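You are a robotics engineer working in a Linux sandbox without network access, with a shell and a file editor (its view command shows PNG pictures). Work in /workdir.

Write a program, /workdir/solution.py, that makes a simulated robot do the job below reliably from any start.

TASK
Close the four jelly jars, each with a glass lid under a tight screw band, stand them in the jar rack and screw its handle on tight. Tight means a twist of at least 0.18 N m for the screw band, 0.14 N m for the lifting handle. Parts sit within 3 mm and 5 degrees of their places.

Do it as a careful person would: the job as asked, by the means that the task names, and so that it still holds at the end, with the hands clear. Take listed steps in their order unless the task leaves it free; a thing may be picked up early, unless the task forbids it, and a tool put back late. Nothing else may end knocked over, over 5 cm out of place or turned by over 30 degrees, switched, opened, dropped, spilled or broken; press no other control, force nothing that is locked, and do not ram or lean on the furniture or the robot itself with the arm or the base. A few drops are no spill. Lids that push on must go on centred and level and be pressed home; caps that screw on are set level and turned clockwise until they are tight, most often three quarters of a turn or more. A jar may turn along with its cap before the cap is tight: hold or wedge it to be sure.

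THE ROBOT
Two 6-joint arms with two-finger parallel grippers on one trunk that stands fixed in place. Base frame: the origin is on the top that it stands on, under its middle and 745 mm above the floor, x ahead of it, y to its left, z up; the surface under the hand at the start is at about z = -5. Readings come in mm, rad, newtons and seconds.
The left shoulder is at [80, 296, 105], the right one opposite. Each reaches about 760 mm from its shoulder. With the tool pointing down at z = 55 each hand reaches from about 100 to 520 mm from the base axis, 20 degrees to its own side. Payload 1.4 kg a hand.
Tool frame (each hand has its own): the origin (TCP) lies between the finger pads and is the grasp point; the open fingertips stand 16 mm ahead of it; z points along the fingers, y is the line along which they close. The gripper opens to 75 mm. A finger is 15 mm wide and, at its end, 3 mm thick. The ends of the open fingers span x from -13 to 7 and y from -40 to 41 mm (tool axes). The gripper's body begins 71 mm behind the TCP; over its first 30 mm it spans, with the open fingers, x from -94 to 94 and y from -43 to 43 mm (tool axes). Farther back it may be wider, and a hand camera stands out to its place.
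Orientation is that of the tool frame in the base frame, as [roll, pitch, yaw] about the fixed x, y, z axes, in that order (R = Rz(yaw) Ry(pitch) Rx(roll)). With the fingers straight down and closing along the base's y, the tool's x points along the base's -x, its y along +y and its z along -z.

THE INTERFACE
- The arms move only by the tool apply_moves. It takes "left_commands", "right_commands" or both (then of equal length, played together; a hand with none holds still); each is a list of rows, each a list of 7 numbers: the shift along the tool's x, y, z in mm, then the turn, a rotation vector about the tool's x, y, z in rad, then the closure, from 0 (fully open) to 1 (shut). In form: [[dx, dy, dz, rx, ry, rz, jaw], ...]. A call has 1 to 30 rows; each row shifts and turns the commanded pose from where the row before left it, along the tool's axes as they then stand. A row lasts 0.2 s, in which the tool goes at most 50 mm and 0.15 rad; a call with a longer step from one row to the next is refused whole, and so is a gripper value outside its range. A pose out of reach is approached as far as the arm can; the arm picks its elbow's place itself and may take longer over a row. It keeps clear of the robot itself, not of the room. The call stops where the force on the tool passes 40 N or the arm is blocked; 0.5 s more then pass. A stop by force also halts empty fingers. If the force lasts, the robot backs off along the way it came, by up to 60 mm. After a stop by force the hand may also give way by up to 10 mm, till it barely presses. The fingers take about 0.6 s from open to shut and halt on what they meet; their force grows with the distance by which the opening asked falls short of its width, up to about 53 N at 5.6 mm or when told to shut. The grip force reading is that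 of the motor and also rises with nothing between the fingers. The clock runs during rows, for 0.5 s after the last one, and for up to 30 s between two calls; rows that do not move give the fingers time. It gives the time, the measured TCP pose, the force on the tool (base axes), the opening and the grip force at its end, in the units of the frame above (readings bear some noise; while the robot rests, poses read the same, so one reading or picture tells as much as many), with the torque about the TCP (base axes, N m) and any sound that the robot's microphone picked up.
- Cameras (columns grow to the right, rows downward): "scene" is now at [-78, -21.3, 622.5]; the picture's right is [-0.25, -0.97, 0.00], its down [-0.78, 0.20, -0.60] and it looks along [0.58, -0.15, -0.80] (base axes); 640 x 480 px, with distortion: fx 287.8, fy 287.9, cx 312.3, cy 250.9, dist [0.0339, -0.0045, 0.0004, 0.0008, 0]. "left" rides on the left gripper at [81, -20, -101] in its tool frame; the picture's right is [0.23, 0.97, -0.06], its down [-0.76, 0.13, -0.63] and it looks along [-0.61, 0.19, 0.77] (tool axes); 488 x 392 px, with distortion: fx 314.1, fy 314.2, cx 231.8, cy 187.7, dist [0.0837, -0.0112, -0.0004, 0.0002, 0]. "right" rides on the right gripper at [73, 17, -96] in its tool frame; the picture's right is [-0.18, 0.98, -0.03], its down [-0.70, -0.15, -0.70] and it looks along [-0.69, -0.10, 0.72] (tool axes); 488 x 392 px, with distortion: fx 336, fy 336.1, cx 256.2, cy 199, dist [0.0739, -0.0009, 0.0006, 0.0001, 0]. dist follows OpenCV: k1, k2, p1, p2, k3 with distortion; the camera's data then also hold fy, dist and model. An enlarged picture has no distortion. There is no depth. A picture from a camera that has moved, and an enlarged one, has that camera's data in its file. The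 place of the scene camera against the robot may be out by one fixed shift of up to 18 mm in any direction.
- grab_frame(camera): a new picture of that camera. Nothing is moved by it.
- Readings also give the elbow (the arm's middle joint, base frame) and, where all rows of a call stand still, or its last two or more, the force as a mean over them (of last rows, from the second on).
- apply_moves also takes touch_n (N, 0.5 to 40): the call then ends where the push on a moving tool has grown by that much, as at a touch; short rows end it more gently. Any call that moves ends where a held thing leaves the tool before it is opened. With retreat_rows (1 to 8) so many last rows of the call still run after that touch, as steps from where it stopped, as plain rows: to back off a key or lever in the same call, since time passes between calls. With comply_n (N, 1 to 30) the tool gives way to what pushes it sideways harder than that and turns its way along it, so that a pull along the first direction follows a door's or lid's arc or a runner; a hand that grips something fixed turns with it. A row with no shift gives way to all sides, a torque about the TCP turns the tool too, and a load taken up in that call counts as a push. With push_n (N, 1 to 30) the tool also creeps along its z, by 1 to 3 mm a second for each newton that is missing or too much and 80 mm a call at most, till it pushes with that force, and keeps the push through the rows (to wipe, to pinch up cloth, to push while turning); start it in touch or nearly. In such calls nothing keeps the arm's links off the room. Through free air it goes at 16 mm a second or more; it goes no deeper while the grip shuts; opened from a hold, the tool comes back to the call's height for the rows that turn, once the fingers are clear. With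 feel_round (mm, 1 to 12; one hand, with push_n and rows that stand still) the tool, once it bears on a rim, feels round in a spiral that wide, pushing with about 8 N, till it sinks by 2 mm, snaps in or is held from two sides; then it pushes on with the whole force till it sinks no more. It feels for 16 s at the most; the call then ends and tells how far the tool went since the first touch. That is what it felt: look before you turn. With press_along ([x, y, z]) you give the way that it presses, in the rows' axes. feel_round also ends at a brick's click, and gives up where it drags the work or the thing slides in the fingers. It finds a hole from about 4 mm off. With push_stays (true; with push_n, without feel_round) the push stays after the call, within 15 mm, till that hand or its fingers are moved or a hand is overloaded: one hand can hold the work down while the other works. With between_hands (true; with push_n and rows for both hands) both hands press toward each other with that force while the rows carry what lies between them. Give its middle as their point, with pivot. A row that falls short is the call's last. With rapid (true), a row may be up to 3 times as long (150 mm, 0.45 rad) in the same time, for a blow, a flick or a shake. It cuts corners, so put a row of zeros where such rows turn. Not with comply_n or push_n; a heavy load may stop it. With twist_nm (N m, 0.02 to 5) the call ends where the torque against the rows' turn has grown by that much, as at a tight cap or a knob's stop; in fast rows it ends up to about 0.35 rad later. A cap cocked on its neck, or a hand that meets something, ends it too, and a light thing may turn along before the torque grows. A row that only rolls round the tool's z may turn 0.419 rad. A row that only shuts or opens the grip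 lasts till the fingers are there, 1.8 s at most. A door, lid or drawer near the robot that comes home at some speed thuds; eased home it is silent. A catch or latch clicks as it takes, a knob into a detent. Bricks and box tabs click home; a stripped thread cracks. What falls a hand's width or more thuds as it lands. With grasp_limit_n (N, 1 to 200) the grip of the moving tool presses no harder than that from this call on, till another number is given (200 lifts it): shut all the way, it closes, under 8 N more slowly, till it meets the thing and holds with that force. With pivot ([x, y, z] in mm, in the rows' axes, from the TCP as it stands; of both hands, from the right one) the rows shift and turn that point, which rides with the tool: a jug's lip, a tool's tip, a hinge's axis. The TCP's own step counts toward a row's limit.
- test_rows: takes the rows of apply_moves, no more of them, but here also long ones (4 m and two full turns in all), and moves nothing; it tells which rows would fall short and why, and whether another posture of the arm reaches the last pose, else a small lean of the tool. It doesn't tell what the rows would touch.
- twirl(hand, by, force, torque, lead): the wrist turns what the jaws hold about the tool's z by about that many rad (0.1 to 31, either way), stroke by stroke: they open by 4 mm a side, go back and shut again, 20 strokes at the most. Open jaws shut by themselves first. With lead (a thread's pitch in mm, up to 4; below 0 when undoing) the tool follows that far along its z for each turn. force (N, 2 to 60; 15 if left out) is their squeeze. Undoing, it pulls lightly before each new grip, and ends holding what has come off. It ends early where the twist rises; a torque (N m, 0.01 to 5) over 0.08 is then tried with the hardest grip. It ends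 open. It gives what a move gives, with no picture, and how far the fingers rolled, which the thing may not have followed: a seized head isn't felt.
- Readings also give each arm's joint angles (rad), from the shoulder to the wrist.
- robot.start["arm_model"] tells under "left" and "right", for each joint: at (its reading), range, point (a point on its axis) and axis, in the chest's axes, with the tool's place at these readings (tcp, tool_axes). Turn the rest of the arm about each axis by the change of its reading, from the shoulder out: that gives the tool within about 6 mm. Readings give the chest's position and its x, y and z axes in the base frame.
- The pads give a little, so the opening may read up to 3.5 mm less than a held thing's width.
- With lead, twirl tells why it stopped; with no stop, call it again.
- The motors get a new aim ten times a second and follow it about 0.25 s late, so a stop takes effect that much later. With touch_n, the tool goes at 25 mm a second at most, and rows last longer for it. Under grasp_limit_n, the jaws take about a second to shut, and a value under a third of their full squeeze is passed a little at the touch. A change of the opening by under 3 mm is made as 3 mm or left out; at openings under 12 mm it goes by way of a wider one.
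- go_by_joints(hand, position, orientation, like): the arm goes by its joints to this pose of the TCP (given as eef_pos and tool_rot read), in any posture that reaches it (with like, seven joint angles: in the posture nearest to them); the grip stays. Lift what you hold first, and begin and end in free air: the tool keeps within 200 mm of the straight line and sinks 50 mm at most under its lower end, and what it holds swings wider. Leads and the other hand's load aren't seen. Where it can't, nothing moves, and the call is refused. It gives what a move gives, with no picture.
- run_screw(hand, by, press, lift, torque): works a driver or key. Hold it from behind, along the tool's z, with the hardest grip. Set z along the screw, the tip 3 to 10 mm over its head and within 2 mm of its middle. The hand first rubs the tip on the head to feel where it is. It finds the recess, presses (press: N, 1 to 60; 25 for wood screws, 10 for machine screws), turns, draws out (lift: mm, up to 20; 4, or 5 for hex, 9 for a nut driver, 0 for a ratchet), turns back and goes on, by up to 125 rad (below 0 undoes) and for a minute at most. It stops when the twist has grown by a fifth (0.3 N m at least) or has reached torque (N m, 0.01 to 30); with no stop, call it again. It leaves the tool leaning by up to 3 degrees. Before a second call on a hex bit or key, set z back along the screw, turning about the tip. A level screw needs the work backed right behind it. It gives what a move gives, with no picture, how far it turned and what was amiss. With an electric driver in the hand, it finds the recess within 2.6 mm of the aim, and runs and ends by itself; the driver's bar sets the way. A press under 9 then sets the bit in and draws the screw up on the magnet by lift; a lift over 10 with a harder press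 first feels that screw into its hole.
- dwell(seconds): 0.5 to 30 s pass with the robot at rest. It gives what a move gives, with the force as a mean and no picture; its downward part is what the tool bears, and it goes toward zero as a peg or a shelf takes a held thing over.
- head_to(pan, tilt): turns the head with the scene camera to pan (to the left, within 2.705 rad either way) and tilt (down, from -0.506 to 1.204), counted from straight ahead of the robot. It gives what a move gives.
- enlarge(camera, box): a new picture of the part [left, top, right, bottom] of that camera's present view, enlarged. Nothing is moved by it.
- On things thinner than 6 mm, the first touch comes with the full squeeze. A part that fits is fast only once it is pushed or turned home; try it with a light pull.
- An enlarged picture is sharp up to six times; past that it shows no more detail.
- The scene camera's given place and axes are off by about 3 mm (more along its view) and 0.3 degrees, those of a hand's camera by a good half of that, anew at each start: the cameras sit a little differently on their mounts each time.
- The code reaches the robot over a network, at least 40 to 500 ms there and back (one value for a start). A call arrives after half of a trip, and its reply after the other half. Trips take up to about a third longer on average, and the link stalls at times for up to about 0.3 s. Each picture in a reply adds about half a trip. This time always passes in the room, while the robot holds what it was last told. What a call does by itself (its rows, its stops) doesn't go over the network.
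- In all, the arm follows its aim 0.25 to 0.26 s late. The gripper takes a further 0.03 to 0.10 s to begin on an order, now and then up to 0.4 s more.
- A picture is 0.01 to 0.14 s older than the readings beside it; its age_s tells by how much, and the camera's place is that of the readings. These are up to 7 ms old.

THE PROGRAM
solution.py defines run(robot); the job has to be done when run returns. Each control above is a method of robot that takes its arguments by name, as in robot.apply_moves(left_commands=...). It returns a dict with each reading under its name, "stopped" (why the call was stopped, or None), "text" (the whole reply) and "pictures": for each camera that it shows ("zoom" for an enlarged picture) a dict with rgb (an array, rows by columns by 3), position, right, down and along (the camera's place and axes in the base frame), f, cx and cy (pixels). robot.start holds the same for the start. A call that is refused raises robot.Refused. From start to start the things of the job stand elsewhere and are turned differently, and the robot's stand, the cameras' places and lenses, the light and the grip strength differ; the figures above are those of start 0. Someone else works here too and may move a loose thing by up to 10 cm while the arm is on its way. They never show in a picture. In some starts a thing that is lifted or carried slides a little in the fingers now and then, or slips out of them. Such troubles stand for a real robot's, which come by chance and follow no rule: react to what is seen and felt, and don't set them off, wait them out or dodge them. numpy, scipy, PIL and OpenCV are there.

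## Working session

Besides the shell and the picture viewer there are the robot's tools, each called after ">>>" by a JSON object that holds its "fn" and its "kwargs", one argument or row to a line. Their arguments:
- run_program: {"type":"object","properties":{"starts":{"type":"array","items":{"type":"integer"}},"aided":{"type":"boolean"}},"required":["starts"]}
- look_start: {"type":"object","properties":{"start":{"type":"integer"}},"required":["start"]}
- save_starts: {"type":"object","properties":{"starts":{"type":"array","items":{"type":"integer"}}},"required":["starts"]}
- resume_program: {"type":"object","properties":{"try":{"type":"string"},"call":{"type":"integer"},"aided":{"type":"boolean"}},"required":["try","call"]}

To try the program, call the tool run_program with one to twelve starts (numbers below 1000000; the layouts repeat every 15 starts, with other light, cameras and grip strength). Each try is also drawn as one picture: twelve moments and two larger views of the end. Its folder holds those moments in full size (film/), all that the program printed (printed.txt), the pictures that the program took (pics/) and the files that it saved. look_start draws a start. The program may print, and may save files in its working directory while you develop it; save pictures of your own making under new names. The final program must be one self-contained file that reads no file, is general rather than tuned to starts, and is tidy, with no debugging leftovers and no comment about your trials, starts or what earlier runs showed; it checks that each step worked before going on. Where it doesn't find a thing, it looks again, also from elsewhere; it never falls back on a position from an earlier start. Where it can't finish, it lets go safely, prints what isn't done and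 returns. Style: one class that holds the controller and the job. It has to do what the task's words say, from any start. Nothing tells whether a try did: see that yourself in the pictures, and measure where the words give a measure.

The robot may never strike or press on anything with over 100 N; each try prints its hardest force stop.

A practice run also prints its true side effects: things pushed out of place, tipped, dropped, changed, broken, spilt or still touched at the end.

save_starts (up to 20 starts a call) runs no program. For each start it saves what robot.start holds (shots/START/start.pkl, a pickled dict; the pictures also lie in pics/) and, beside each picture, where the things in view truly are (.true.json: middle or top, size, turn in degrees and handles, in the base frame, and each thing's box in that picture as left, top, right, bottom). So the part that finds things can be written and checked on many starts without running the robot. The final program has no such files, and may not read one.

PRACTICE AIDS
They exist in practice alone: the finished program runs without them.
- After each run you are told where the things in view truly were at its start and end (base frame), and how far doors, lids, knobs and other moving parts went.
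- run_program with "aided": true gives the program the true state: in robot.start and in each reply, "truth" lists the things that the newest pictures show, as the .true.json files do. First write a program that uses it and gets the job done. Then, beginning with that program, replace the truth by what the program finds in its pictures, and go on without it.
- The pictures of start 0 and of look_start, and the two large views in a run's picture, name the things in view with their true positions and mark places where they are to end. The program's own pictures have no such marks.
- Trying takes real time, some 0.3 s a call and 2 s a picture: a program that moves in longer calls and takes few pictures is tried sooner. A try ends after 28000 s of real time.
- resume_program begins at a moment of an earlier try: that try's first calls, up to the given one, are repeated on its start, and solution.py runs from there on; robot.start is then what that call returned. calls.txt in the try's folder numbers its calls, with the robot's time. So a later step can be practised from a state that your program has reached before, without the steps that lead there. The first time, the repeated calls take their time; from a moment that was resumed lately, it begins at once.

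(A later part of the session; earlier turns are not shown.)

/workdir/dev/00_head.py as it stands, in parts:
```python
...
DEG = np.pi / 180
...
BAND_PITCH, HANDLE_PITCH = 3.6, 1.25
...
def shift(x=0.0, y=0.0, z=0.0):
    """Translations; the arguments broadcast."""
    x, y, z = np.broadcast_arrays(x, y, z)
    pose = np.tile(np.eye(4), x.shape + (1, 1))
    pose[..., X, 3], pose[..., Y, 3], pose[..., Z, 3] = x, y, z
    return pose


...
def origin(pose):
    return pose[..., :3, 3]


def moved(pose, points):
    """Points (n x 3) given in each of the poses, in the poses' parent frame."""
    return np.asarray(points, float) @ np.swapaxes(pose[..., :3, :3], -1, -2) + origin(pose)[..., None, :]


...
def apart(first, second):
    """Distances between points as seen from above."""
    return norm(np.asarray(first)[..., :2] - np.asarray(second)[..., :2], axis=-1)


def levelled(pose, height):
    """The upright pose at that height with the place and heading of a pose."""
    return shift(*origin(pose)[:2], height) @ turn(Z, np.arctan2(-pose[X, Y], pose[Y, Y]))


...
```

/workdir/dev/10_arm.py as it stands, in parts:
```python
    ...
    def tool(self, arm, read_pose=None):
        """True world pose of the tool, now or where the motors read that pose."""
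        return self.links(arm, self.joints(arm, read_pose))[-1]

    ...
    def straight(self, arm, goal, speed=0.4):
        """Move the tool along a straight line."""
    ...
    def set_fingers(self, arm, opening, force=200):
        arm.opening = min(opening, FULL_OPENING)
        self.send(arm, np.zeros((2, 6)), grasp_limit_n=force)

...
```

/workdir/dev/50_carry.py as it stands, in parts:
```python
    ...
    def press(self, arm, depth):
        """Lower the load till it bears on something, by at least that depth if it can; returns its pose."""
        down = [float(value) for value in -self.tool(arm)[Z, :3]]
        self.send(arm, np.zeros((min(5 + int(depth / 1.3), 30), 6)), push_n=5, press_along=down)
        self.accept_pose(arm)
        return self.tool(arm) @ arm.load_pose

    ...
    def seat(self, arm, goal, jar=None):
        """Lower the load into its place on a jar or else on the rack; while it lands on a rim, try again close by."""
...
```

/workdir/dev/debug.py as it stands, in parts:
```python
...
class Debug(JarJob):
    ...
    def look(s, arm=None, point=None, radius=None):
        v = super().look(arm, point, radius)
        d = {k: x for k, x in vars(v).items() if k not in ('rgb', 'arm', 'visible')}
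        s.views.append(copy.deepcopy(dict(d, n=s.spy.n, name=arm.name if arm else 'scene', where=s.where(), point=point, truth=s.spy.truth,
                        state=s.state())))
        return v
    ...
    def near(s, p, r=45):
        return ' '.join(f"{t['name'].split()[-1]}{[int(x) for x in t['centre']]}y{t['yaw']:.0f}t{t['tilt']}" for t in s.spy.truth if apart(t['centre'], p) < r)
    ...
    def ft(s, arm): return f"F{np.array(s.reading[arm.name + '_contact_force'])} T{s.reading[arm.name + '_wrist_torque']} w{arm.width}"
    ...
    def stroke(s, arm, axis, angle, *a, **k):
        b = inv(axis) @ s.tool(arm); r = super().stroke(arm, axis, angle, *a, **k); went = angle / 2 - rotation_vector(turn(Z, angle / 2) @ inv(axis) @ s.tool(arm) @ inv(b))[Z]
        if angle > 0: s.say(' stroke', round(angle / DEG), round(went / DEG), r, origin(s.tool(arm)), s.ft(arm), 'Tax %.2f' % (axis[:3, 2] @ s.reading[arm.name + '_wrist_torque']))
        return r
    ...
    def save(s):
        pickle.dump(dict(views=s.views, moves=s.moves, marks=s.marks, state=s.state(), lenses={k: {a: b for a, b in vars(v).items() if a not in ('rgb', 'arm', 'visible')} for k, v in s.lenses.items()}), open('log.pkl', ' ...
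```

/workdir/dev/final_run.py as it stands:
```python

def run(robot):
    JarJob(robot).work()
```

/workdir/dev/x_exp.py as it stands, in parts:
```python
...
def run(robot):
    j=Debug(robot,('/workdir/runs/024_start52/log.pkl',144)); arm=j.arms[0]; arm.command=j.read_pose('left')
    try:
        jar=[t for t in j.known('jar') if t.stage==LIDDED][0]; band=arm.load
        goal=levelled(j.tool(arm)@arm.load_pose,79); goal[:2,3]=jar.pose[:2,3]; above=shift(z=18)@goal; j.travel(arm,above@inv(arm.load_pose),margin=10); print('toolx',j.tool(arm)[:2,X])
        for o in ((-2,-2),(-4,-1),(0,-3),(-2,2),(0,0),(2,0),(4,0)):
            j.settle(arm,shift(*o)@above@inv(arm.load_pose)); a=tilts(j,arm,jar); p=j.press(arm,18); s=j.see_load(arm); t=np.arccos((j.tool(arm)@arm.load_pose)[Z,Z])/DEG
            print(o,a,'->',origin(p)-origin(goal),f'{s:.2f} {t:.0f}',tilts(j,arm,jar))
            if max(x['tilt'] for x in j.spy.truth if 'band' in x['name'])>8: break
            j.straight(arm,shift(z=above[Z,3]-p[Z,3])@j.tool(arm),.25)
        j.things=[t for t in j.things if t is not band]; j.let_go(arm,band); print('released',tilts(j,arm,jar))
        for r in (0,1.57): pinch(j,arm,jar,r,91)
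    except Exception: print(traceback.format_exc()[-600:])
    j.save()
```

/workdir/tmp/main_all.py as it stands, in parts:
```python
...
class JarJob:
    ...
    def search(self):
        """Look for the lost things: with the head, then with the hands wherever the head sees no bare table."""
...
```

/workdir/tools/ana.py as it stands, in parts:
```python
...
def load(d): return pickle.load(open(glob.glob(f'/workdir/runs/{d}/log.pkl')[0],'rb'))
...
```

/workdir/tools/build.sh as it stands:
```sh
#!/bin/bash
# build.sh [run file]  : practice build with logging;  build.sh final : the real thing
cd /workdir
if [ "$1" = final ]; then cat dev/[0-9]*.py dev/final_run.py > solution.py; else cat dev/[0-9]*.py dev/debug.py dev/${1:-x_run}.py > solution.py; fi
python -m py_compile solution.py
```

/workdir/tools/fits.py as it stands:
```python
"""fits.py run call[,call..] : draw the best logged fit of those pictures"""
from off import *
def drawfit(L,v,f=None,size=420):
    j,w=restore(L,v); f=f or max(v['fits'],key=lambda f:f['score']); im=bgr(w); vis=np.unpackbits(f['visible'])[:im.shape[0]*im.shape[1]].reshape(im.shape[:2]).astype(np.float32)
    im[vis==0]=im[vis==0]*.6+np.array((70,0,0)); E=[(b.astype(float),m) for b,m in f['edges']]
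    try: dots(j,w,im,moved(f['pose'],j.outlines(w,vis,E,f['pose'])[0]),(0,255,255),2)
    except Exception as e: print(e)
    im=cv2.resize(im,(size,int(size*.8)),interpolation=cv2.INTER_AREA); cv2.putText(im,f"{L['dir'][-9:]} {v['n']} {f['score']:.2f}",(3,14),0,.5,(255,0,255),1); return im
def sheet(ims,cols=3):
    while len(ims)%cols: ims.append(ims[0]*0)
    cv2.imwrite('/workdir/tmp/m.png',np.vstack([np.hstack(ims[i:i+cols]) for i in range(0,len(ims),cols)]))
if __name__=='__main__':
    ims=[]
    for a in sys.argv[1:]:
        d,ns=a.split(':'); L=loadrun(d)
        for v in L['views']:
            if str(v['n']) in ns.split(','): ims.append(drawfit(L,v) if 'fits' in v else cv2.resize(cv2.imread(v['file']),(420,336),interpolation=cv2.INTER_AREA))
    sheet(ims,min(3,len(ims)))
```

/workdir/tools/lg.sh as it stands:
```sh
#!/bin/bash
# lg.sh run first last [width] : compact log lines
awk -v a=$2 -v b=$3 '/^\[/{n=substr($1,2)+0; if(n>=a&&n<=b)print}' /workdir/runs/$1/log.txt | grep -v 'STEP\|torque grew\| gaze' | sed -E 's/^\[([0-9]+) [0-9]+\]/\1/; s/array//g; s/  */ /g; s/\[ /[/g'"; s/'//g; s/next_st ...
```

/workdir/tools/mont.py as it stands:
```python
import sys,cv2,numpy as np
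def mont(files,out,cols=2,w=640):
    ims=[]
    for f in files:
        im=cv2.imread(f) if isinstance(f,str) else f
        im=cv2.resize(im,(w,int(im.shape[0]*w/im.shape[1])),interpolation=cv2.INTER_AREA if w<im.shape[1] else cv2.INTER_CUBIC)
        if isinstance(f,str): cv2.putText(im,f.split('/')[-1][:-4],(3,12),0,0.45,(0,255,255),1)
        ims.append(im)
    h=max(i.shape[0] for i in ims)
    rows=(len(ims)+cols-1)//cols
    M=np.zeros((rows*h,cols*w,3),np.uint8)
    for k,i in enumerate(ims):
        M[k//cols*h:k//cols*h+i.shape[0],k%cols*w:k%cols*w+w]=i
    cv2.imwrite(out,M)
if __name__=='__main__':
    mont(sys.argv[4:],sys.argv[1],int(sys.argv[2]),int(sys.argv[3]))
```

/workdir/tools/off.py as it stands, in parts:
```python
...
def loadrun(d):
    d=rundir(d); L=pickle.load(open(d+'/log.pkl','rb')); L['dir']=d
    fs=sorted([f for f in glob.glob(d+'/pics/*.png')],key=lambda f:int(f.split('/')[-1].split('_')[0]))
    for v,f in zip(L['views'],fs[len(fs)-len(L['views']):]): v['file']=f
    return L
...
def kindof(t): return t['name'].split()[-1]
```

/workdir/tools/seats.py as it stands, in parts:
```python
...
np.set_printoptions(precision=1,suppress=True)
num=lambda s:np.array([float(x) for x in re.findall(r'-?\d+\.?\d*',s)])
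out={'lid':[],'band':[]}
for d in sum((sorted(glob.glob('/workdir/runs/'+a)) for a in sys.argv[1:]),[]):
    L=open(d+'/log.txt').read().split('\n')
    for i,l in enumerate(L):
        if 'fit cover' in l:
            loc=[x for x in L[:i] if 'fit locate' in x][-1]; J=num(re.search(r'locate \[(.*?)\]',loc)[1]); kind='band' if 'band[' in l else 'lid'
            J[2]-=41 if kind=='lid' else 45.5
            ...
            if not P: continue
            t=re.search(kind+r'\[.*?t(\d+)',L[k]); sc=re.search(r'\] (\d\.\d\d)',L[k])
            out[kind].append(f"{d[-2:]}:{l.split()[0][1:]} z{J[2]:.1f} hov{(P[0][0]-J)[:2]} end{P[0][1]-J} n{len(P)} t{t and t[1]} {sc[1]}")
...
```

```bash
cd /workdir; cd tools; cat > seats2.py <<'E'
"""seats2.py kind runs... : per press line"""
import sys,re,glob,numpy as np
np.set_printoptions(precision=1,suppress=True)
num=lambda s:np.array([float(x) for x in re.findall(r'-?\d+\.?\d*',s)])
kind=sys.argv[1]
for d in sum((sorted(glob.glob('/workdir/runs/'+a)) for a in sys.argv[2:]),[]):
    L=open(d+'/log.txt').read().split('\n'); k0=0
    for i,l in enumerate(L):
        if 'STEP' in l: k0=0
        if ' hover '+kind in l:
            k0+=1
            a=re.findall(r'\[(.*?)\]',l); sc=l.split()[-1]
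            k=next(k for k in range(i+1,len(L)) if ' press' in L[k]); P=[num(x) for x in re.findall(r'\[(.*?)\]',L[k])[1:4]]
            n=int(L[k].split()[0][1:]); f=[x for x in L[k+1:k+5] if x.startswith(f'[{n+1} ') and 'fit' in x][-1]
            fa=re.findall(r'\[(.*?)\]',f); fs=re.search(r'\] (\d\.\d\d)',f)[1]; t=re.search(kind+r'\[.*?t(\d+)',f)
            nx=next((x for x in L[k+1:] if 'fit locate' in x or 'SETB' in x),''); t2=re.search(kind+r'\[.*?t(\d+)',nx); s2=re.search(r'\] (\d\.\d\d)',nx)
            if k0<4: print(re.sub(r' +',' ',f"{d[-2:]}:{n} #{k0} noted{num(a[1])} seen{num(a[2])}{sc} mv{(P[1]-P[0])[:2]} z{P[1][2]:.1f} Fz{P[2][2]:.0f} pv{num(fa[3])[1]:.0f} {fs} t{t and t[1]} > t{t2 and t2[1]} {s2 and s2[1]}").replace('[ ','['))
E
python seats2.py band '027*'
```

```text
49:159 #1 noted[1.1 -0.7] seen[5.1 0.1]0.65 mv[-0.7 0.4] z80.8 Fz10 pv0 0.97 t1 > t0 0.77
49:304 #1 noted[-0.5 -0.7] seen[-0.2 -1.3]0.96 mv[-0.6 1.1] z80.2 Fz6 pv-0 0.97 t0 > t0 0.80
49:410 #1 noted[0.1 -0. ] seen[-0.5 1.7]1.00 mv[0.8 0.4] z80.1 Fz8 pv-0 0.92 t0 > t24 0.37
55:119 #1 noted[1.1 -1.1] seen[-0.5 -1.5]0.93 mv[-0.1 0.1] z80.6 Fz7 pv-0 0.93 t1 > t0 0.83
55:491 #1 noted[0.1 0.4] seen[-0.2 1.5]0.91 mv[-0.2 -0.7] z81.2 Fz7 pv-0 0.98 t0 > t0 0.84
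55:867 #1 noted[0.9 -0. ] seen[0.4 -1.6]0.85 mv[1.3 1.9] z80.9 Fz5 pv0 0.95 t0 > t32 0.42
56:158 #1 noted[0.2 -1.5] seen[-0.4 -0.3]0.98 mv[0.8 1.2] z77.7 Fz5 pv-0 0.85 t0 > t0 0.79
56:250 #1 noted[1.4 0.6] seen[0.1 2.8]0.95 mv[0.2 -0.5] z80.6 Fz2 pv-2 0.91 t1 > tNone 0.19
56:293 #1 noted[0.2 0.8] seen[-1. 1.1]0.81 mv[0.1 0.2] z80.5 Fz2 pv-0 0.94 t0 > tNone 0.29
56:336 #1 noted[0.2 0. ] seen[0.5 1.2]0.93 mv[0. 0.1] z80.8 Fz3 pv-0 0.94 t1 > t29 0.43
57:160 #1 noted[1.4 -1.5] seen[-0.5 -1.3]0.91 mv[-0.7 -0.8] z81.4 Fz7 pv-0 0.93 t0 > t5 0.62
57:230 #1 noted[1.7 0.2] seen[0.2 -1.4]0.90 mv[-0.2 -0.9] z91.4 Fz6 pv-0 0.99 t1 > tNone 0.83
57:245 #2 noted[0.6 0.9] seen[0.2 -0.7]0.78 mv[-1.2 -1.2] z79.2 Fz8 pv-1 0.94 t0 > t0 0.79
57:336 #1 noted[0.4 0.1] seen[-0.4 -0.7]0.91 mv[-0.2 -1.4] z81.8 Fz6 pv-1 0.93 t1 > t24 0.31
58:141 #1 noted[0.4 0.9] seen[0. -0.3]0.89 mv[0.2 1.2] z79.0 Fz4 pv-1 0.85 t0 > t0 0.78
58:284 #1 noted[0.5 -0.2] seen[0.9 2.5]0.98 mv[1. 0.1] z81.6 Fz7 pv-0 0.88 t0 > tNone 0.25
58:330 #1 noted[0.8 -1.6] seen[0.3 1.4]0.95 mv[1.5 1. ] z81.2 Fz6 pv0 0.94 t2 > t44 0.38
59:125 #1 noted[0.6 0.5] seen[0.8 -1. ]0.73 mv[-0.7 -0.3] z77.0 Fz7 pv0 0.96 t0 > t0 0.77
59:231 #1 noted[-0.2 0.9] seen[-0.4 2.2]1.00 mv[0.4 0.3] z76.8 Fz11 pv-0 0.93 t1 > t0 0.83
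59:344 #1 noted[-0.3 0.5] seen[-0.5 2.1]0.98 mv[1.1 -0.6] z80.3 Fz6 pv-0 0.96 t1 > t0 0.79
59:717 #1 noted[1.8 -0.6] seen[0.4 1.5]0.98 mv[-1. -0.7] z81.3 Fz7 pv-3 0.78 t2 > t0 0.69
62:203 #1 noted[0.9 0.7] seen[-0. -0.1]0.96 mv[-0.8 -1.2] z79.6 Fz6 pv-3 0.96 t2 > t0 0.81
62:293 #1 noted[0.6 -0.7] seen[0.1 -2.4]0.95 mv[-0.6 -0.3] z80.9 Fz4 pv-1 0.90 t1 > t0 0.80
62:443 #1 noted[1.8 0.3] seen[-0. -0.9]0.96 mv[0.5 -0.3] z77.7 Fz6 pv-0 0.89 t1 > t0 0.80
62:539 #1 noted[0.4 -1. ] seen[0.1 -0.8]0.88 mv[0.5 0.3] z78.4 Fz6 pv0 0.98 t1 > t0 0.84
69:708 #1 noted[1.5 -1.4] seen[-0.3 0.7]0.99 mv[0.7 -0.2] z77.3 Fz11 pv-0 0.84 t0 > t0 0.73
69:1082 #1 noted[2.7 -1.1] seen[0.8 0. ]0.98 mv[-0.4 -0.8] z77.8 Fz10 pv-0 0.87 t1 > t0 0.84
69:1619 #1 noted[0.1 -2.1] seen[5.9 2.3]0.81 mv[0.3 -0.3] z79.0 Fz6 pv-1 0.89 t0 > t0 0.75
69:2314 #1 noted[0.3 1.3] seen[2.5 2.8]0.88 mv[-0.6 -2.1] z81.3 Fz6 pv-0 0.88 t0 > tNone 0.34
69:2369 #1 noted[0.2 -1.1] seen[0.1 -0.1]0.94 mv[-0.5 0.3] z92.1 Fz6 pv-0 0.53 t180 > tNone None
```

```bash
cd /workdir/tools; cat mv.py; ./lg.sh 027_start49 400 418 230; python mv.py 027_start49 408 416; ./lg.sh 027_start56 248 258 230; python mv.py 027_start56 249 256; python fits.py 027_start49:409,411,415 027_start56:249,251,255
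```

```text
"""mv.py run first last : readings of moves"""
from off import *
L=loadrun(sys.argv[1]); j,_=restore(L,L['views'][-1]); np.set_printoptions(precision=1)
for m in L['moves']:
    if int(sys.argv[2])<=m['n']<=int(sys.argv[3]):
        a=j.arms[m['h']=='right']; T=j.links(a,m['q'])[-1]; print(m['n'],m['h'][0],m['where'][-24:],origin(T),'lag',origin(m['got'])-origin(m['cmd']),(m['q']-m['qc'])[3:]/DEG,'F',m['F'],'T',m['T'],m['w'],'z',T[:3,2].round(2).tolist())
402 fit locate [167.5 -137.9 43.9] d [-1.1 0.6 -1.2] [-0. 0.1 -0. ] 0.90 lid[164, -136, 82]y89t0 jar[165, -136, 40]y-115t0
404 fit aim [128.5 -98.7 149.7] d [0.4 0.3 -0.4] [0. -0.2 -0. ] 0.98 band[125, -96, 142]y111t0
409 fit press [168.4 -139.2 44.7] d [1.8 0.2 -0.3] [0.1 0.3 0. ] 1.00 lid[164, -136, 82]y89t0 jar[165, -136, 40]y-115t0 band[164, -135, 108]y111t0
409 hover band load-jar tool xy: noted [0.1 -0. ] seen [-0.5 1.7] 1.00
410 press {} [167.1 -138.3 97.4] -> [167.9 -137.9 80.1] F[1. 2.4 8.2] T[-0.18, -0.03, 0.02] w50.3 None
411 fit seat [168.6 -137.5 98.2] d [0.1 0.1 -0.2] [-0.1 -0.1 0. ] 0.92 lid[164, -136, 82]y89t0 jar[165, -136, 40]y-116t0 band[164, -134, 91]y111t0
415 fit locate [167. -144.8 50. ] d [4.8 -4.8 0.4] [-0. -0.1 0. ] 0.37 lid[165, -137, 82]y93t0 jar[164, -135, 40]y-115t0 band[166, -140, 87]y118t24
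417 fit identify [167. -144.5 50.2] d [-3. -1.2 0.2] [0.1 -0.3 0. ] 0.38 lid[165, -137, 82]y93t0 jar[164, -135, 40]y-115t0 band[166, -140, 87]y118t24
417 SETBACK a jar or something near it isnt where it was [close_jar, cover, locate]
408 r ver/seat/settle/straight [ 167.8 -137.7  115.1] lag [ 0.2 -0.4  0.4] [ 0.1 -0.2 -0.2] F [0.0, 0.1, -0.9] T [-0.03, 0.0, 0.0] 50.3 z [-0.01, 0.0, -1.0]
410 r r/cover/seat/press/press [ 168.6 -137.3   97.8] lag [  0.9   0.2 -16.9] [-4.  -0.2 -0.4] F [1.0, 2.4, 8.2] T [-0.18, -0.03, 0.02] 50.3 z [-0.01, 0.0, -1.0]
412 r et_go/let_go/set_fingers [ 168.  -137.8   96.9] lag [-0.6 -0.4 -0.9] [-0.1  0.1  0.1] F [0.6, 1.1, 1.2] T [-0.02, 0.0, 0.03] 75.0 z [-0.01, -0.0, -1.0]
413 r r/let_go/let_go/straight [ 168.3 -137.3  130.9] lag [ 0.   0.5 -2. ] [-0.6 -0.1 -0. ] F [-0.7, -2.1, -2.2] T [0.03, -0.02, -0.03] 75.0 z [-0.01, 0.0, -1.0]
414 r _jar/cover/locate/travel [ 168.3 -137.1  131.3] lag [0.  0.2 0.4] [ 0. -0.  0.] F [-0.6, -0.4, -0.8] T [-0.01, 0.01, -0.01] 75.0 z [-0.01, 0.0, -1.0]
249 fit press [324. -46.3 45.1] d [1.5 -2. -0.2] [0.1 -0. -0. ] 0.95 lid[329, -51, 81]y-33t0 jar[330, -51, 38]y-33t0 band[328, -49, 106]y-80t1
249 hover band load-jar tool xy: noted [1.4 0.6] seen [0.1 2.8] 0.95
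250 press {} [321.6 -44.6 97.1] -> [321.8 -45.1 80.6] F[-0.2 0.2 1.8] T[-0.06, -0.02, -0.01] w50.6 None
251 fit seat [321. -46.6 98.6] d [0.9 0.1 -0.9] [0. -0.4 0. ] 0.85 lid[329, -51, 81]y-33t0 jar[330, -51, 38]y-33t0 band[328, -50, 90]y-80t1
251 fit seat [321.4 -46.3 98.1] d [0.5 0.1 -0.4] [0.2 -1.6 -0. ] 0.91 lid[329, -51, 81]y-33t0 jar[330, -51, 38]y-33t0 band[328, -50, 90]y-80t1
255 fit locate [318. -51.2 42.4] d [-4.5 -6.9 -7.4] [0.2 0.2 -0. ] 0.19 lid[326, -49, 81]y-36t0 jar[327, -50, 38]y-36t0
257 fit identify [320.3 -44.1 45.1] d [3.7 2.5 -0.4] [-0.3 -0.8 0. ] 0.87 lid[326, -49, 81]y-36t0 jar[327, -50, 38]y-36t0
257 stock True jar[320.2 -44.2 45.4]
257 SETBACK a jar or something near it isnt where it was [close_jar, cover, locate]
250 r r/cover/seat/press/press [322.  -45.4  97.4] lag [ -0.6  -0.5 -16.5] [-3.6  0.2 -0.1] F [-0.2, 0.2, 1.8] T [-0.06, -0.02, -0.01] 50.6 z [0.06, 0.05, -1.0]
252 r et_go/let_go/set_fingers [322.  -45.4  95.1] lag [-0.1  0.  -2.3] [-0.6 -0.1  0. ] F [0.5, 0.4, 0.0] T [-0.04, -0.02, 0.0] 75.1 z [0.06, 0.06, -1.0]
253 r r/let_go/let_go/straight [321.  -47.7 128. ] lag [ 1.  -0.3 -3. ] [-1.   0.1 -0. ] F [-0.8, -1.3, -0.3] T [0.03, -0.05, -0.03] 75.1 z [0.06, 0.06, -1.0]
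254 r _jar/cover/locate/travel [321.  -47.7 128. ] lag [-0. -0.  0.] [ 0.  0. -0.] F [-1.7, -0.8, -1.3] T [0.01, 0.0, 0.0] 75.1 z [0.06, 0.06, -1.0]
```

View /workdir/tmp/m.png

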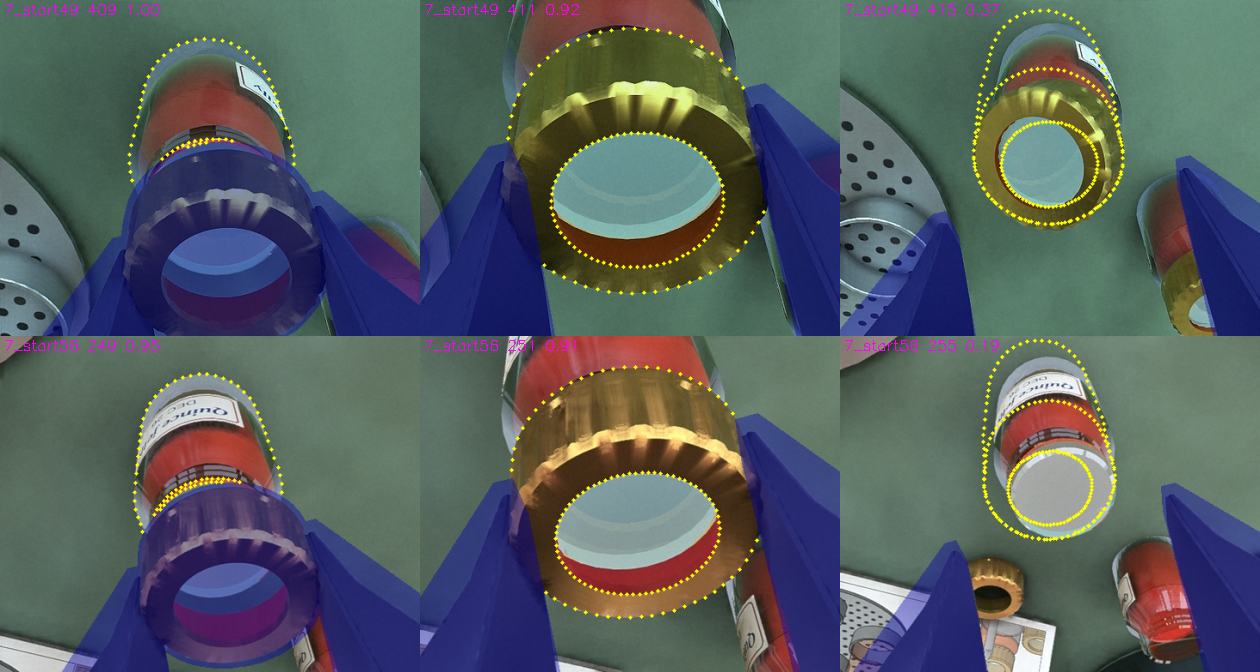

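```bash
cd /workdir; cat dev/x_exp.py; cat > dev/x_exp.py <<'E'
def run(robot):
    j=Debug(robot,('/workdir/runs/027_start56/log.pkl',251)); arm=j.arms[1]
    def show(tag):
        j.look(arm); print(tag,origin(j.tool(arm)),j.ft(arm),j.near(origin(j.tool(arm)),60))
    try:
        show('held')
        j.set_fingers(arm,0,10); show('soft')
        j.set_fingers(arm,54); show('54')
        j.set_fingers(arm,75); show('75')
        j.straight(arm,j.tool(arm)@shift(z=-36)); show('back')
    except Exception as e: print(traceback.format_exc())
    finally: j.save()
E
tools/build.sh x_exp; cd tools; python seats2.py lid '027*'
```

```text
def tilts(j,arm,jar):
    j.look(arm,origin(jar.pose)+(0,0,70),60); return ' '.join(f"{t['name'].split()[-1][0]}{[int(x) for x in t['centre']]}t{t['tilt']}".replace(' ','') for t in j.spy.truth if apart(t['centre'],origin(jar.pose))<45)
def pinch(j,arm,jar,roll,z):
    g=j.rolled(arm,shift(*origin(jar.pose)[:2],z)@DOWN,roll); j.travel(arm,shift(z=36)@g); j.settle(arm,g,.8)
    j.set_fingers(arm,0,10); w=arm.width; j.set_fingers(arm,75); j.straight(arm,shift(z=36)@g); print('pinch',roll,g[:2,Y].round(1),w,tilts(j,arm,jar))
def run(robot):
    j=Debug(robot,('/workdir/runs/024_start52/log.pkl',144)); arm=j.arms[0]; arm.command=j.read_pose('left')
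    try:
        jar=[t for t in j.known('jar') if t.stage==LIDDED][0]; band=arm.load
        goal=levelled(j.tool(arm)@arm.load_pose,79); goal[:2,3]=jar.pose[:2,3]; above=shift(z=18)@goal; j.travel(arm,above@inv(arm.load_pose),margin=10); print('toolx',j.tool(arm)[:2,X])
        for o in ((-2,-2),(-4,-1),(0,-3),(-2,2),(0,0),(2,0),(4,0)):
            j.settle(arm,shift(*o)@above@inv(arm.load_pose)); a=tilts(j,arm,jar); p=j.press(arm,18); s=j.see_load(arm); t=np.arccos((j.tool(arm)@arm.load_pose)[Z,Z])/DEG
            print(o,a,'->',origin(p)-origin(goal),f'{s:.2f} {t:.0f}',tilts(j,arm,jar))
            if max(x['tilt'] for x in j.spy.truth if 'band' in x['name'])>8: break
            j.straight(arm,shift(z=above[Z,3]-p[Z,3])@j.tool(arm),.25)
        j.things=[t for t in j.things if t is not band]; j.let_go(arm,band); print('released',tilts(j,arm,jar))
        for r in (0,1.57): pinch(j,arm,jar,r,91)
    except Exception: print(traceback.format_exc()[-600:])
    j.save()
49:130 #1 noted[0.9 -0.4] seen[6.2 0.2]0.72 mv[0.1 0.1] z74.4 Fz8 pv-0 0.99 t0 > t0 0.94
49:279 #1 noted[0.2 -0.1] seen[4.4 -0.4]0.69 mv[-0.2 0.6] z75.1 Fz3 pv0 1.00 t0 > t0 0.95
49:385 #1 noted[0.2 -0.3] seen[5.4 1.5]0.61 mv[0.4 0.5] z74.3 Fz6 pv0 0.98 t1 > t0 0.95
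55:94 #1 noted[0. 0.] seen[-0.4 -1.4]0.83 mv[-0.9 0.1] z74.6 Fz7 pv-0 0.99 t1 > t0 0.88
55:185 #1 noted[0.1 -0.8] seen[-0.2 2.1]0.68 mv[0.4 0.3] z79.1 Fz8 pv-0 1.00 t0 > tNone 0.71
55:200 #2 noted[0.4 0.4] seen[-0.2 -2. ]0.68 mv[-0.2 -0.5] z79.4 Fz6 pv-0 1.00 t0 > tNone 0.71
55:212 #3 noted[-0.9 -0.3] seen[-2. -2.8]0.72 mv[0.2 -0.4] z80.0 Fz7 pv-0 1.00 t1 > tNone 0.74
55:462 #1 noted[0.7 0. ] seen[0.3 1.5]0.72 mv[-0.6 0.1] z76.7 Fz7 pv-0 0.98 t0 > t0 0.92
55:558 #1 noted[-0.5 -0.4] seen[-0.6 1.5]0.67 mv[0.6 -0.2] z78.5 Fz4 pv-0 1.00 t1 > tNone 0.74
55:569 #2 noted[-0. -0.6] seen[-0.6 1.1]0.72 mv[0.9 0.6] z78.7 Fz5 pv0 1.00 t1 > tNone 0.70
55:583 #3 noted[-1.7 -2.3] seen[-2. -0.5]0.72 mv[-0.4 2. ] z79.0 Fz6 pv0 1.00 t0 > tNone 0.67
55:839 #1 noted[0.3 -0.1] seen[-0.5 1.3]0.73 mv[-0.7 -0.1] z76.0 Fz10 pv-0 1.00 t1 > t0 0.92
56:131 #1 noted[0.7 -0.7] seen[-0.7 -0.7]0.71 mv[0.3 0.5] z74.7 Fz10 pv-0 0.98 t1 > t0 0.94
56:222 #1 noted[1.1 -0.5] seen[0.2 0.1]0.76 mv[0. 0.8] z74.9 Fz6 pv0 1.00 t0 > t0 0.92
57:130 #1 noted[0.4 -0.1] seen[-0.1 -1.7]0.77 mv[-1.1 -0.1] z75.8 Fz8 pv0 1.00 t0 > t0 0.89
57:308 #1 noted[-0. 0.2] seen[5.4 -2.4]0.62 mv[-0.1 -0.5] z76.7 Fz9 pv-0 0.99 t1 > t0 0.90
58:115 #1 noted[1.1 -0.6] seen[0.4 1.4]0.76 mv[0.8 -0.2] z77.3 Fz4 pv-0 0.99 t1 > t0 0.87
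58:253 #1 noted[0.3 -0.2] seen[0. 1.8]0.73 mv[0.8 0.4] z76.0 Fz8 pv-0 1.00 t1 > t0 0.87
59:98 #1 noted[-0.3 -0.3] seen[4.8 -2.4]0.58 mv[-0.9 0.4] z75.1 Fz4 pv0 1.00 t0 > t0 0.87
59:207 #1 noted[-0.3 0.2] seen[5.3 2.3]0.61 mv[0.3 0.4] z73.7 Fz8 pv0 0.98 t0 > t0 0.95
59:314 #1 noted[0.4 0.2] seen[0.3 0.7]0.76 mv[1.1 0.9] z75.0 Fz8 pv0 1.00 t0 > t0 0.94
59:413 #1 noted[0.4 0.3] seen[0.4 -0.2]0.65 mv[-0.2 -0.2] z78.3 Fz7 pv-0 0.99 t0 > tNone 0.71
59:424 #2 noted[0.9 -0.5] seen[0.6 -1.5]0.68 mv[-0.6 0.2] z79.2 Fz6 pv-0 0.99 t1 > tNone 0.75
59:435 #3 noted[-1.1 -1.3] seen[-1.5 -1.9]0.72 mv[-1.2 0.2] z78.8 Fz5 pv-0 1.00 t0 > tNone 0.73
59:675 #1 noted[0.9 -0.2] seen[-0. 0.2]0.64 mv[0.2 0.1] z77.1 Fz7 pv-0 1.00 t0 > t0 0.91
62:177 #1 noted[0.1 -0.6] seen[6.7 2.3]0.67 mv[0.7 0.3] z74.8 Fz6 pv-0 1.00 t0 > t0 0.79
62:267 #1 noted[0.4 -0.4] seen[0.1 -0.9]0.72 mv[-0.1 -0.5] z75.3 Fz8 pv0 1.00 t1 > t0 0.87
62:371 #1 noted[1. 0.4] seen[6.9 -1.6]0.57 mv[0.4 0.2] z77.4 Fz8 pv-0 1.00 t0 > tNone 0.70
62:383 #2 noted[0.5 0.8] seen[0.3 -0.9]0.66 mv[0.6 0.1] z77.7 Fz7 pv-0 1.00 t0 > tNone 0.72
62:394 #3 noted[-0.7 2.3] seen[-1.3 0.2]0.65 mv[-0.8 0. ] z78.2 Fz6 pv-0 0.99 t0 > tNone 0.68
62:514 #1 noted[-0.2 0.1] seen[0.3 -0.6]0.64 mv[-0.3 4.8] z76.9 Fz5 pv-0 1.00 t0 > t0 0.88
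69:151 #1 noted[0.6 -0.7] seen[0.7 0.5]0.74 mv[0.4 -0.3] z77.8 Fz8 pv-0 1.00 t0 > tNone 0.75
69:164 #2 noted[0.8 -0.4] seen[0.4 2. ]0.77 mv[1.4 -0.1] z77.8 Fz6 pv-0 1.00 t0 > tNone 0.78
69:176 #3 noted[0.4 -2. ] seen[0.1 0.2]0.76 mv[0.2 -0.1] z77.7 Fz10 pv-0 1.00 t0 > tNone 0.80
69:419 #1 noted[-0. -0.2] seen[4.4 0.5]0.61 mv[0.5 -0.7] z79.6 Fz8 pv-0 0.99 t1 > tNone 0.72
69:431 #2 noted[0.5 0.1] seen[5.6 -0.6]0.61 mv[0.6 -0.3] z80.1 Fz6 pv-0 1.00 t1 > tNone 0.70
69:447 #3 noted[-0.2 -2.4] seen[-0.5 -4.8]0.79 mv[0.3 -0.2] z80.2 Fz7 pv-0 1.00 t1 > tNone 0.73
69:682 #1 noted[1.1 -0.9] seen[1.1 1.3]0.76 mv[0.6 0.4] z76.7 Fz5 pv0 1.00 t0 > t0 0.94
69:777 #1 noted[-0.3 -0.9] seen[-0.8 2. ]0.78 mv[0. 0.3] z78.6 Fz4 pv-0 1.00 t1 > tNone 0.73
69:792 #2 noted[1. -0.3] seen[6.1 0.8]0.61 mv[1.1 0.7] z78.8 Fz6 pv-0 1.00 t1 > tNone 0.77
69:805 #3 noted[-1. -2.6] seen[-0.7 -0.1]0.76 mv[-0.3 -1.2] z78.5 Fz3 pv-0 1.00 t1 > tNone 0.79
69:1051 #1 noted[0.4 -1.6] seen[0.3 1.6]0.78 mv[0.4 -1. ] z77.3 Fz6 pv-0 0.99 t0 > t0 0.96
69:1168 #1 noted[0.6 0.7] seen[5.5 1.1]0.69 mv[-0.1 0. ] z79.8 Fz5 pv-0 0.99 t0 > tNone 0.80
69:1181 #2 noted[0.7 -0.3] seen[1.1 1.3]0.76 mv[0. 0.1] z80.0 Fz4 pv-0 0.98 t0 > tNone 0.80
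69:1192 #3 noted[-0.5 1.5] seen[-0.8 2.7]0.77 mv[-0.7 -1. ] z79.8 Fz5 pv-0 0.98 t0 > tNone 0.78
69:1425 #1 noted[0.6 -0.5] seen[2. -0.9]0.91 mv[0.8 0.7] z79.6 Fz6 pv-5 0.96 t1 > t1 0.85
69:1436 #2 noted[0.1 -0.2] seen[2.3 -1.2]0.69 mv[1.3 -0.2] z79.9 Fz8 pv-4 1.00 t1 > tNone 0.84
69:1451 #3 noted[0.5 1.1] seen[2.8 -0.3]0.70 mv[0.6 1.2] z78.3 Fz10 pv0 0.91 t5 > tNone 0.81
69:1718 #1 noted[0.5 -0.7] seen[4.6 -1.6]0.62 mv[-0.1 0.7] z79.6 Fz6 pv-0 1.00 t0 > tNone 0.78
69:1729 #2 noted[0.1 0.1] seen[4.4 0.6]0.50 mv[0.2 -0.8] z80.1 Fz4 pv-0 1.00 t1 > tNone 0.81
69:1743 #3 noted[0.3 1.6] seen[4.8 2.1]0.56 mv[-0.9 0.4] z81.1 Fz8 pv-0 0.99 t1 > tNone 0.81
69:1971 #1 noted[0.3 -0.8] seen[-0.3 -0.4]0.75 mv[0. 0.1] z79.1 Fz5 pv0 0.99 t0 > tNone 0.78
69:2025 #1 noted[0.7 -0.9] seen[4.3 -0.3]0.63 mv[-0.2 -0.2] z78.7 Fz7 pv-0 0.99 t0 > tNone 0.78
69:2037 #2 noted[0.5 -0.1] seen[4.9 0.3]0.62 mv[-0.1 -1. ] z78.8 Fz7 pv-0 1.00 t1 > tNone 0.79
69:2048 #3 noted[-0.1 1.4] seen[4.4 1.5]0.56 mv[-1.1 -1. ] z78.4 Fz8 pv-0 1.00 t0 > tNone 0.82
69:2285 #1 noted[0.4 0. ] seen[4.3 -1. ]0.52 mv[-0.2 -0.9] z76.7 Fz10 pv-0 0.99 t0 > t0 0.94
```

>>> {"fn": "resume_program", "kwargs": {
  "try": "027_start56",
  "call": 251,
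  "aided": true
}}

```text
start 56: the program ran to its end; ended at 443 s after 9 calls; force stops 0; side effects: none; picture: runs/028_start56/film.png
truly, at the start (base frame, mm): jar rack middle [277.0, -229.0, 63.0], turned -101.0 degrees; quince jelly jar middle [71.0, -105.0, 38.0], turned -102.0 degrees; glass lid middle [453.0, -466.0, 5.0], turned -166.0 degrees; quince jelly jar middle [149.0, -41.0, 38.0], turned 3.0 degrees; quince jelly jar middle [330.0, -51.0, 38.0], turned -33.0 degrees; glass lid middle [264.0, -605.0, 5.0], turned -177.0 degrees; quince jelly jar middle [390.0, 80.0, 38.0], turned 51.0 degrees; glass lid middle [352.0, -415.0, 5.0], turned -57.0 degrees; screw band middle [48.0, -647.0, 8.0], turned -65.0 degrees; screw band middle [148.0, -657.0, 8.0], turned 161.0 degrees; screw band middle [86.0, -529.0, 8.0], turned 20.0 degrees; screw band middle [201.0, -544.0, 8.0], turned -166.0 degrees; lifting handle middle [368.0, 171.0, 8.0], turned -7.0 degrees; leaflet middle [603.0, -146.0, 130.0], turned -85.0 degrees; water bath pot middle [544.0, 261.0, 89.0], turned -93.0 degrees; copper preserving pan middle [504.0, -689.0, 51.0], turned -110.0 degrees
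truly, at the end (base frame, mm): jar rack middle [277.0, -229.0, 63.0], turned -101.0 degrees; quince jelly jar middle [71.0, -105.0, 38.0], turned -102.0 degrees; quince jelly jar middle [179.0, 6.0, 38.0], turned 31.0 degrees; glass lid middle [333.0, -49.0, 81.0], turned -16.0 degrees; quince jelly jar middle [332.0, -49.0, 38.0], turned -32.0 degrees; glass lid middle [264.0, -605.0, 5.0], turned -177.0 degrees; quince jelly jar middle [390.0, 80.0, 38.0], turned 51.0 degrees; glass lid middle [178.0, 6.0, 81.0], turned 47.0 degrees; screw band middle [48.0, -647.0, 8.0], turned -65.0 degrees; screw band middle [21.0, -109.0, 24.0], turned 60.0 degrees; screw band middle [86.0, -529.0, 8.0], turned 20.0 degrees; screw band middle [179.0, 6.0, 81.0], turned -169.0 degrees; lifting handle middle [368.0, 171.0, 8.0], turned -7.0 degrees; leaflet middle [603.0, -146.0, 130.0], turned -85.0 degrees; water bath pot middle [544.0, 261.0, 89.0], turned -93.0 degrees
held [322.1 -45.6  97.3] F[-1.1 -0.7  2.6] T[-0.06, -0.02, 0.03] w50.6 lid[329, -51, 81]y-33t0 jar[330, -51, 38]y-33t0 band[328, -50, 90]y-80t1
soft [322.1 -45.7  97.1] F[1.3 1.6 5.5] T[-0.11, -0.05, 0.01] w50.9 lid[329, -51, 81]y-33t0 jar[330, -51, 38]y-33t0 band[328, -50, 90]y-80t1
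54 [322.3 -45.4  95.3] F[-2.5 -1.5 -0.9] T[-0.03, 0.0, -0.03] w53.8 lid[333, -49, 81]y-16t0 jar[332, -49, 38]y-32t0
75 [322.3 -45.   95. ] F[-1.1 -0.4 -1.7] T[0.01, -0.04, -0.02] w74.9 lid[333, -49, 81]y-16t0 jar[332, -49, 38]y-32t0
back [319.4 -46.6 127.2] F[1.2 0.8 0.1] T[0.02, -0.04, 0.01] w74.9 lid[333, -49, 81]y-16t0 jar[332, -49, 38]y-32t0
```

```bash
cd /workdir/tools; cat > seats3.py <<'E'
"""seats3.py kind runs... : truth at each press, one line per seat() call"""
import sys,re,glob,numpy as np
num=lambda s:np.array([float(x) for x in re.findall(r'-?\d+\.?\d*',s)])
kind=sys.argv[1]
for d in sum((sorted(glob.glob('/workdir/runs/'+a)) for a in sys.argv[2:]),[]):
    L=open(d+'/log.txt').read().split('\n'); row=[]; jz=None
    for i,l in enumerate(L+['STEP']):
        if 'STEP' in l and row: print(d[-2:],*row[:9]); row=[]
        m=re.search(r' jar\[(.*?)\]y',l)
        if m and 'fit locate' in l: J=num(m[1])
        if ' hover '+kind in l:
            k=next(k for k in range(i+1,len(L)) if ' press' in L[k]); P=[num(x) for x in re.findall(r'\[(.*?)\]',L[k])[1:4]]
            n=int(L[k].split()[0][1:]); f=[x for x in L[k+1:k+5] if x.startswith(f'[{n+1} ') and 'fit' in x][-1]
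            t=re.search(kind+r'\[(.*?)\]',f); m=re.search(r' jar\[(.*?)\]y',f)
            if m: J=num(m[1])
            if not row: row.append(f'{n}:')
            q=num(t[1])-J if t else [9,9,9]
            row.append(f"{P[1][2]:.1f}({q[0]:.0f},{q[1]:.0f},{q[2]:.0f})")
E
python seats3.py lid '027*'; python seats3.py band '027*' | tr '\n' ' '
```

```text
49 130: 74.4(0,0,42)
49 279: 75.1(1,0,43)
49 385: 74.3(-1,0,42)
55 94: 74.6(1,-1,43)
55 185: 79.1(0,1,48) 79.4(1,-2,48) 80.0(2,-2,48) 79.2(2,0,48) 79.2(-1,0,48) 79.2(-1,-2,48) 78.8(0,-2,47) 80.2(1,-3,48)
55 462: 76.7(-2,1,44)
55 558: 78.5(-2,0,47) 78.7(0,1,47) 79.0(1,1,47) 78.9(0,1,47) 78.6(-1,1,47) 78.5(-1,0,47) 78.9(-1,-1,47) 79.0(1,-1,47)
55 839: 76.0(-1,1,44)
56 131: 74.7(0,0,43)
56 222: 74.9(-1,0,43)
57 130: 75.8(0,-2,43)
57 308: 76.7(0,-1,45)
58 115: 77.3(-1,0,44)
58 253: 76.0(-1,1,43)
59 98: 75.1(-1,-1,43)
59 207: 73.7(-1,0,43)
59 314: 75.0(1,0,43)
59 413: 78.3(-1,-1,45) 79.2(0,-2,46) 78.8(1,-2,46) 78.5(1,0,45) 77.9(-1,-1,45) 81.5(-3,-2,48) 81.5(-1,-3,49) 78.8(0,-1,46)
59 675: 77.1(0,0,44)
62 177: 74.8(-2,1,44)
62 267: 75.3(0,-1,44)
62 371: 77.4(-1,-1,46) 77.7(-1,-1,46) 78.2(1,0,46) 78.0(0,1,46) 77.3(-1,1,46)
62 514: 76.9(-1,1,45)
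69 151: 77.8(-1,-1,47) 77.8(-1,0,47) 77.7(-1,0,47) 77.7(-1,1,47) 78.1(-1,1,47) 80.0(-3,0,49) 80.1(-3,-1,49) 77.5(-1,-1,47)
69 419: 79.6(1,-2,49) 80.1(2,-2,49) 80.2(5,-2,49) 79.9(3,1,49) 79.8(2,-1,49) 79.3(-1,-2,48) 79.6(1,-4,49) 80.1(-1,-3,49)
69 682: 76.7(-2,0,45)
69 777: 78.6(-1,1,47) 78.8(-1,0,47) 78.5(0,-1,47) 78.4(-1,1,47) 79.6(-4,2,49) 78.5(-2,0,47) 79.5(-4,-3,49) 78.6(-2,-1,47)
69 1051: 77.3(-1,-1,45)
69 1168: 79.8(-1,1,47) 80.0(0,2,48) 79.8(1,1,47) 80.5(1,3,49) 81.1(-1,3,49) 80.8(-2,2,49) 79.7(-1,1,48) 79.6(1,0,48)
69 1425: 79.6(1,2,48) 79.9(-2,-1,48) 78.3(1,1,48) 78.2(2,3,47) 77.9(1,3,48) 77.9(-2,1,48) 77.9(0,0,47) 78.4(0,1,48)
69 1718: 79.6(-1,1,47) 80.1(2,0,47) 81.1(2,3,48) 81.2(2,4,48) 81.1(0,4,48) 79.6(0,1,47) 79.9(0,-1,47) 79.4(2,0,47)
69 1971: 79.1(-1,0,46)
69 2025: 78.7(0,0,46) 78.8(1,1,46) 78.4(2,1,46) 78.6(1,2,46) 81.6(0,5,49) 79.0(0,1,46) 79.0(0,0,46) 78.7(2,1,46)
69 2285: 76.7(0,0,44)
49 159: 80.8(1,1,51) 49 304: 80.2(2,1,51) 49 410: 80.1(-1,2,51) 55 119: 80.6(2,-1,52) 55 491: 81.2(0,2,51) 55 867: 80.9(2,1,51) 56 158: 77.7(0,0,49) 56 250: 80.6(-2,1,52) 56 293: 80.5(-1,2,52) 56 336: 80.8(-1,2,52) 57 160: 81.4(-1,-3,52) 57 230: 91.4(0,-2,61) 79.2(0,0,49) 57 336: 81.8(0,-1,52) 58 141: 79.0(0,0,48) 58 284: 81.6(-1,1,51) 58 330: 81.2(0,2,51) 59 125: 77.0(0,0,49) 59 231: 76.8(1,0,49) 59 344: 80.3(1,2,52) 59 717: 81.3(-2,0,51) 62 203: 79.6(-2,-1,51) 62 293: 80.9(1,-1,52) 62 443: 77.7(0,0,49) 62 539: 78.4(0,1,48) 69 708: 77.3(0,0,49) 69 1082: 77.8(0,0,49) 69 1619: 79.0(0,0,49) 69 2314: 81.3(2,1,52) 69 2369: 92.1(0,0,61) 
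```

```bash
cd /workdir
cat > dev/x_exp.py <<'E'
def run(robot):
    j=Debug(robot,('/workdir/runs/027_start56/log.pkl',251)); arm=j.arms[1]
    def show(tag):
        j.look(arm); print(tag,origin(j.tool(arm)),j.ft(arm),j.near(origin(j.tool(arm)),60))
    try:
        axis=j.tool(arm)@arm.load_pose; axis=levelled(axis,80)
        for k in range(5):
            j.stroke(arm,axis,(10,20,30,30,30)[k]*DEG,BAND_PITCH,.1); show('turn')
        j.press(arm,2); show('press')
        j.set_fingers(arm,75); show('75')
    except Exception as e: print(traceback.format_exc())
    finally: j.save()
E
tools/build.sh x_exp; cd tools; cat > t7.py <<'E'
from off import *
np.set_printoptions(precision=1)
for d in sorted(glob.glob('/workdir/runs/027*')):
    L=loadrun(d.split('/')[-1]); last=-99; out=[]
    for v in L['views']:
        if v['where'].endswith('seat/see_load'):
            a=[a for a in v['state']['arms'] if a.name==v['name']][0]
            if a.load.kind!='lid': continue
            new=v['n']-last>25; last=v['n']
            if not new: continue
            T=inv(a.load_pose); tips=moved(T,[(7,0,16),(0,0,16),(-13,0,16)])[:,2]
            tr=v['truth']; p=origin(v['pose']@inv(a.mount))
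            z=[t['centre'][2] for k in('lid','jar') for t in tr if kindof(t)==k and apart(t['centre'],p)<40]
            out.append(f"{v['n']} t{np.degrees(np.arcsin(np.clip(T[2,0],-1,1))):.0f} tip{tips[1]:.1f} dz{z[0]-z[1] if len(z)>1 else 0:.0f} w{a.width};")
    print(d[-2:],*out)
E
python t7.py
```

```text
49 131 t0 tip5.3 dz42 w41.3; 280 t0 tip3.6 dz43 w41.3; 386 t-0 tip3.8 dz42 w41.3;
55 95 t-0 tip5.1 dz43 w41.7; 186 t-20 tip2.5 dz48 w41.3; 463 t-5 tip3.6 dz44 w41.3; 559 t-24 tip4.1 dz47 w41.3; 840 t-5 tip4.4 dz44 w41.3;
56 132 t-0 tip5.9 dz43 w41.0; 223 t-5 tip5.8 dz43 w41.2;
57 131 t-5 tip4.5 dz43 w41.6; 309 t0 tip2.5 dz45 w41.6;
58 116 t0 tip2.5 dz44 w41.4; 254 t0 tip4.0 dz43 w41.3;
59 99 t-0 tip4.8 dz43 w41.6; 208 t0 tip4.4 dz43 w41.4; 315 t-5 tip4.6 dz43 w41.4; 414 t-10 tip2.8 dz45 w41.6; 676 t0 tip3.6 dz44 w41.2;
62 178 t-0 tip3.2 dz44 w41.6; 268 t-5 tip3.4 dz44 w41.6; 372 t-10 tip2.4 dz46 w41.6; 515 t-26 tip5.7 dz45 w40.8;
65
67
69 152 t-10 tip3.7 dz47 w41.4; 420 t-10 tip2.4 dz49 w41.4; 683 t-5 tip4.4 dz45 w41.4; 778 t-10 tip3.5 dz47 w41.4; 1052 t-10 tip4.2 dz45 w41.4; 1169 t0 tip2.1 dz47 w41.4; 1426 t10 tip3.4 dz48 w41.4; 1719 t0 tip2.3 dz47 w41.4; 1972 t5 tip3.8 dz46 w41.4; 2026 t-0 tip3.2 dz46 w41.7; 2286 t-0 tip5.3 dz44 w41.4;
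```

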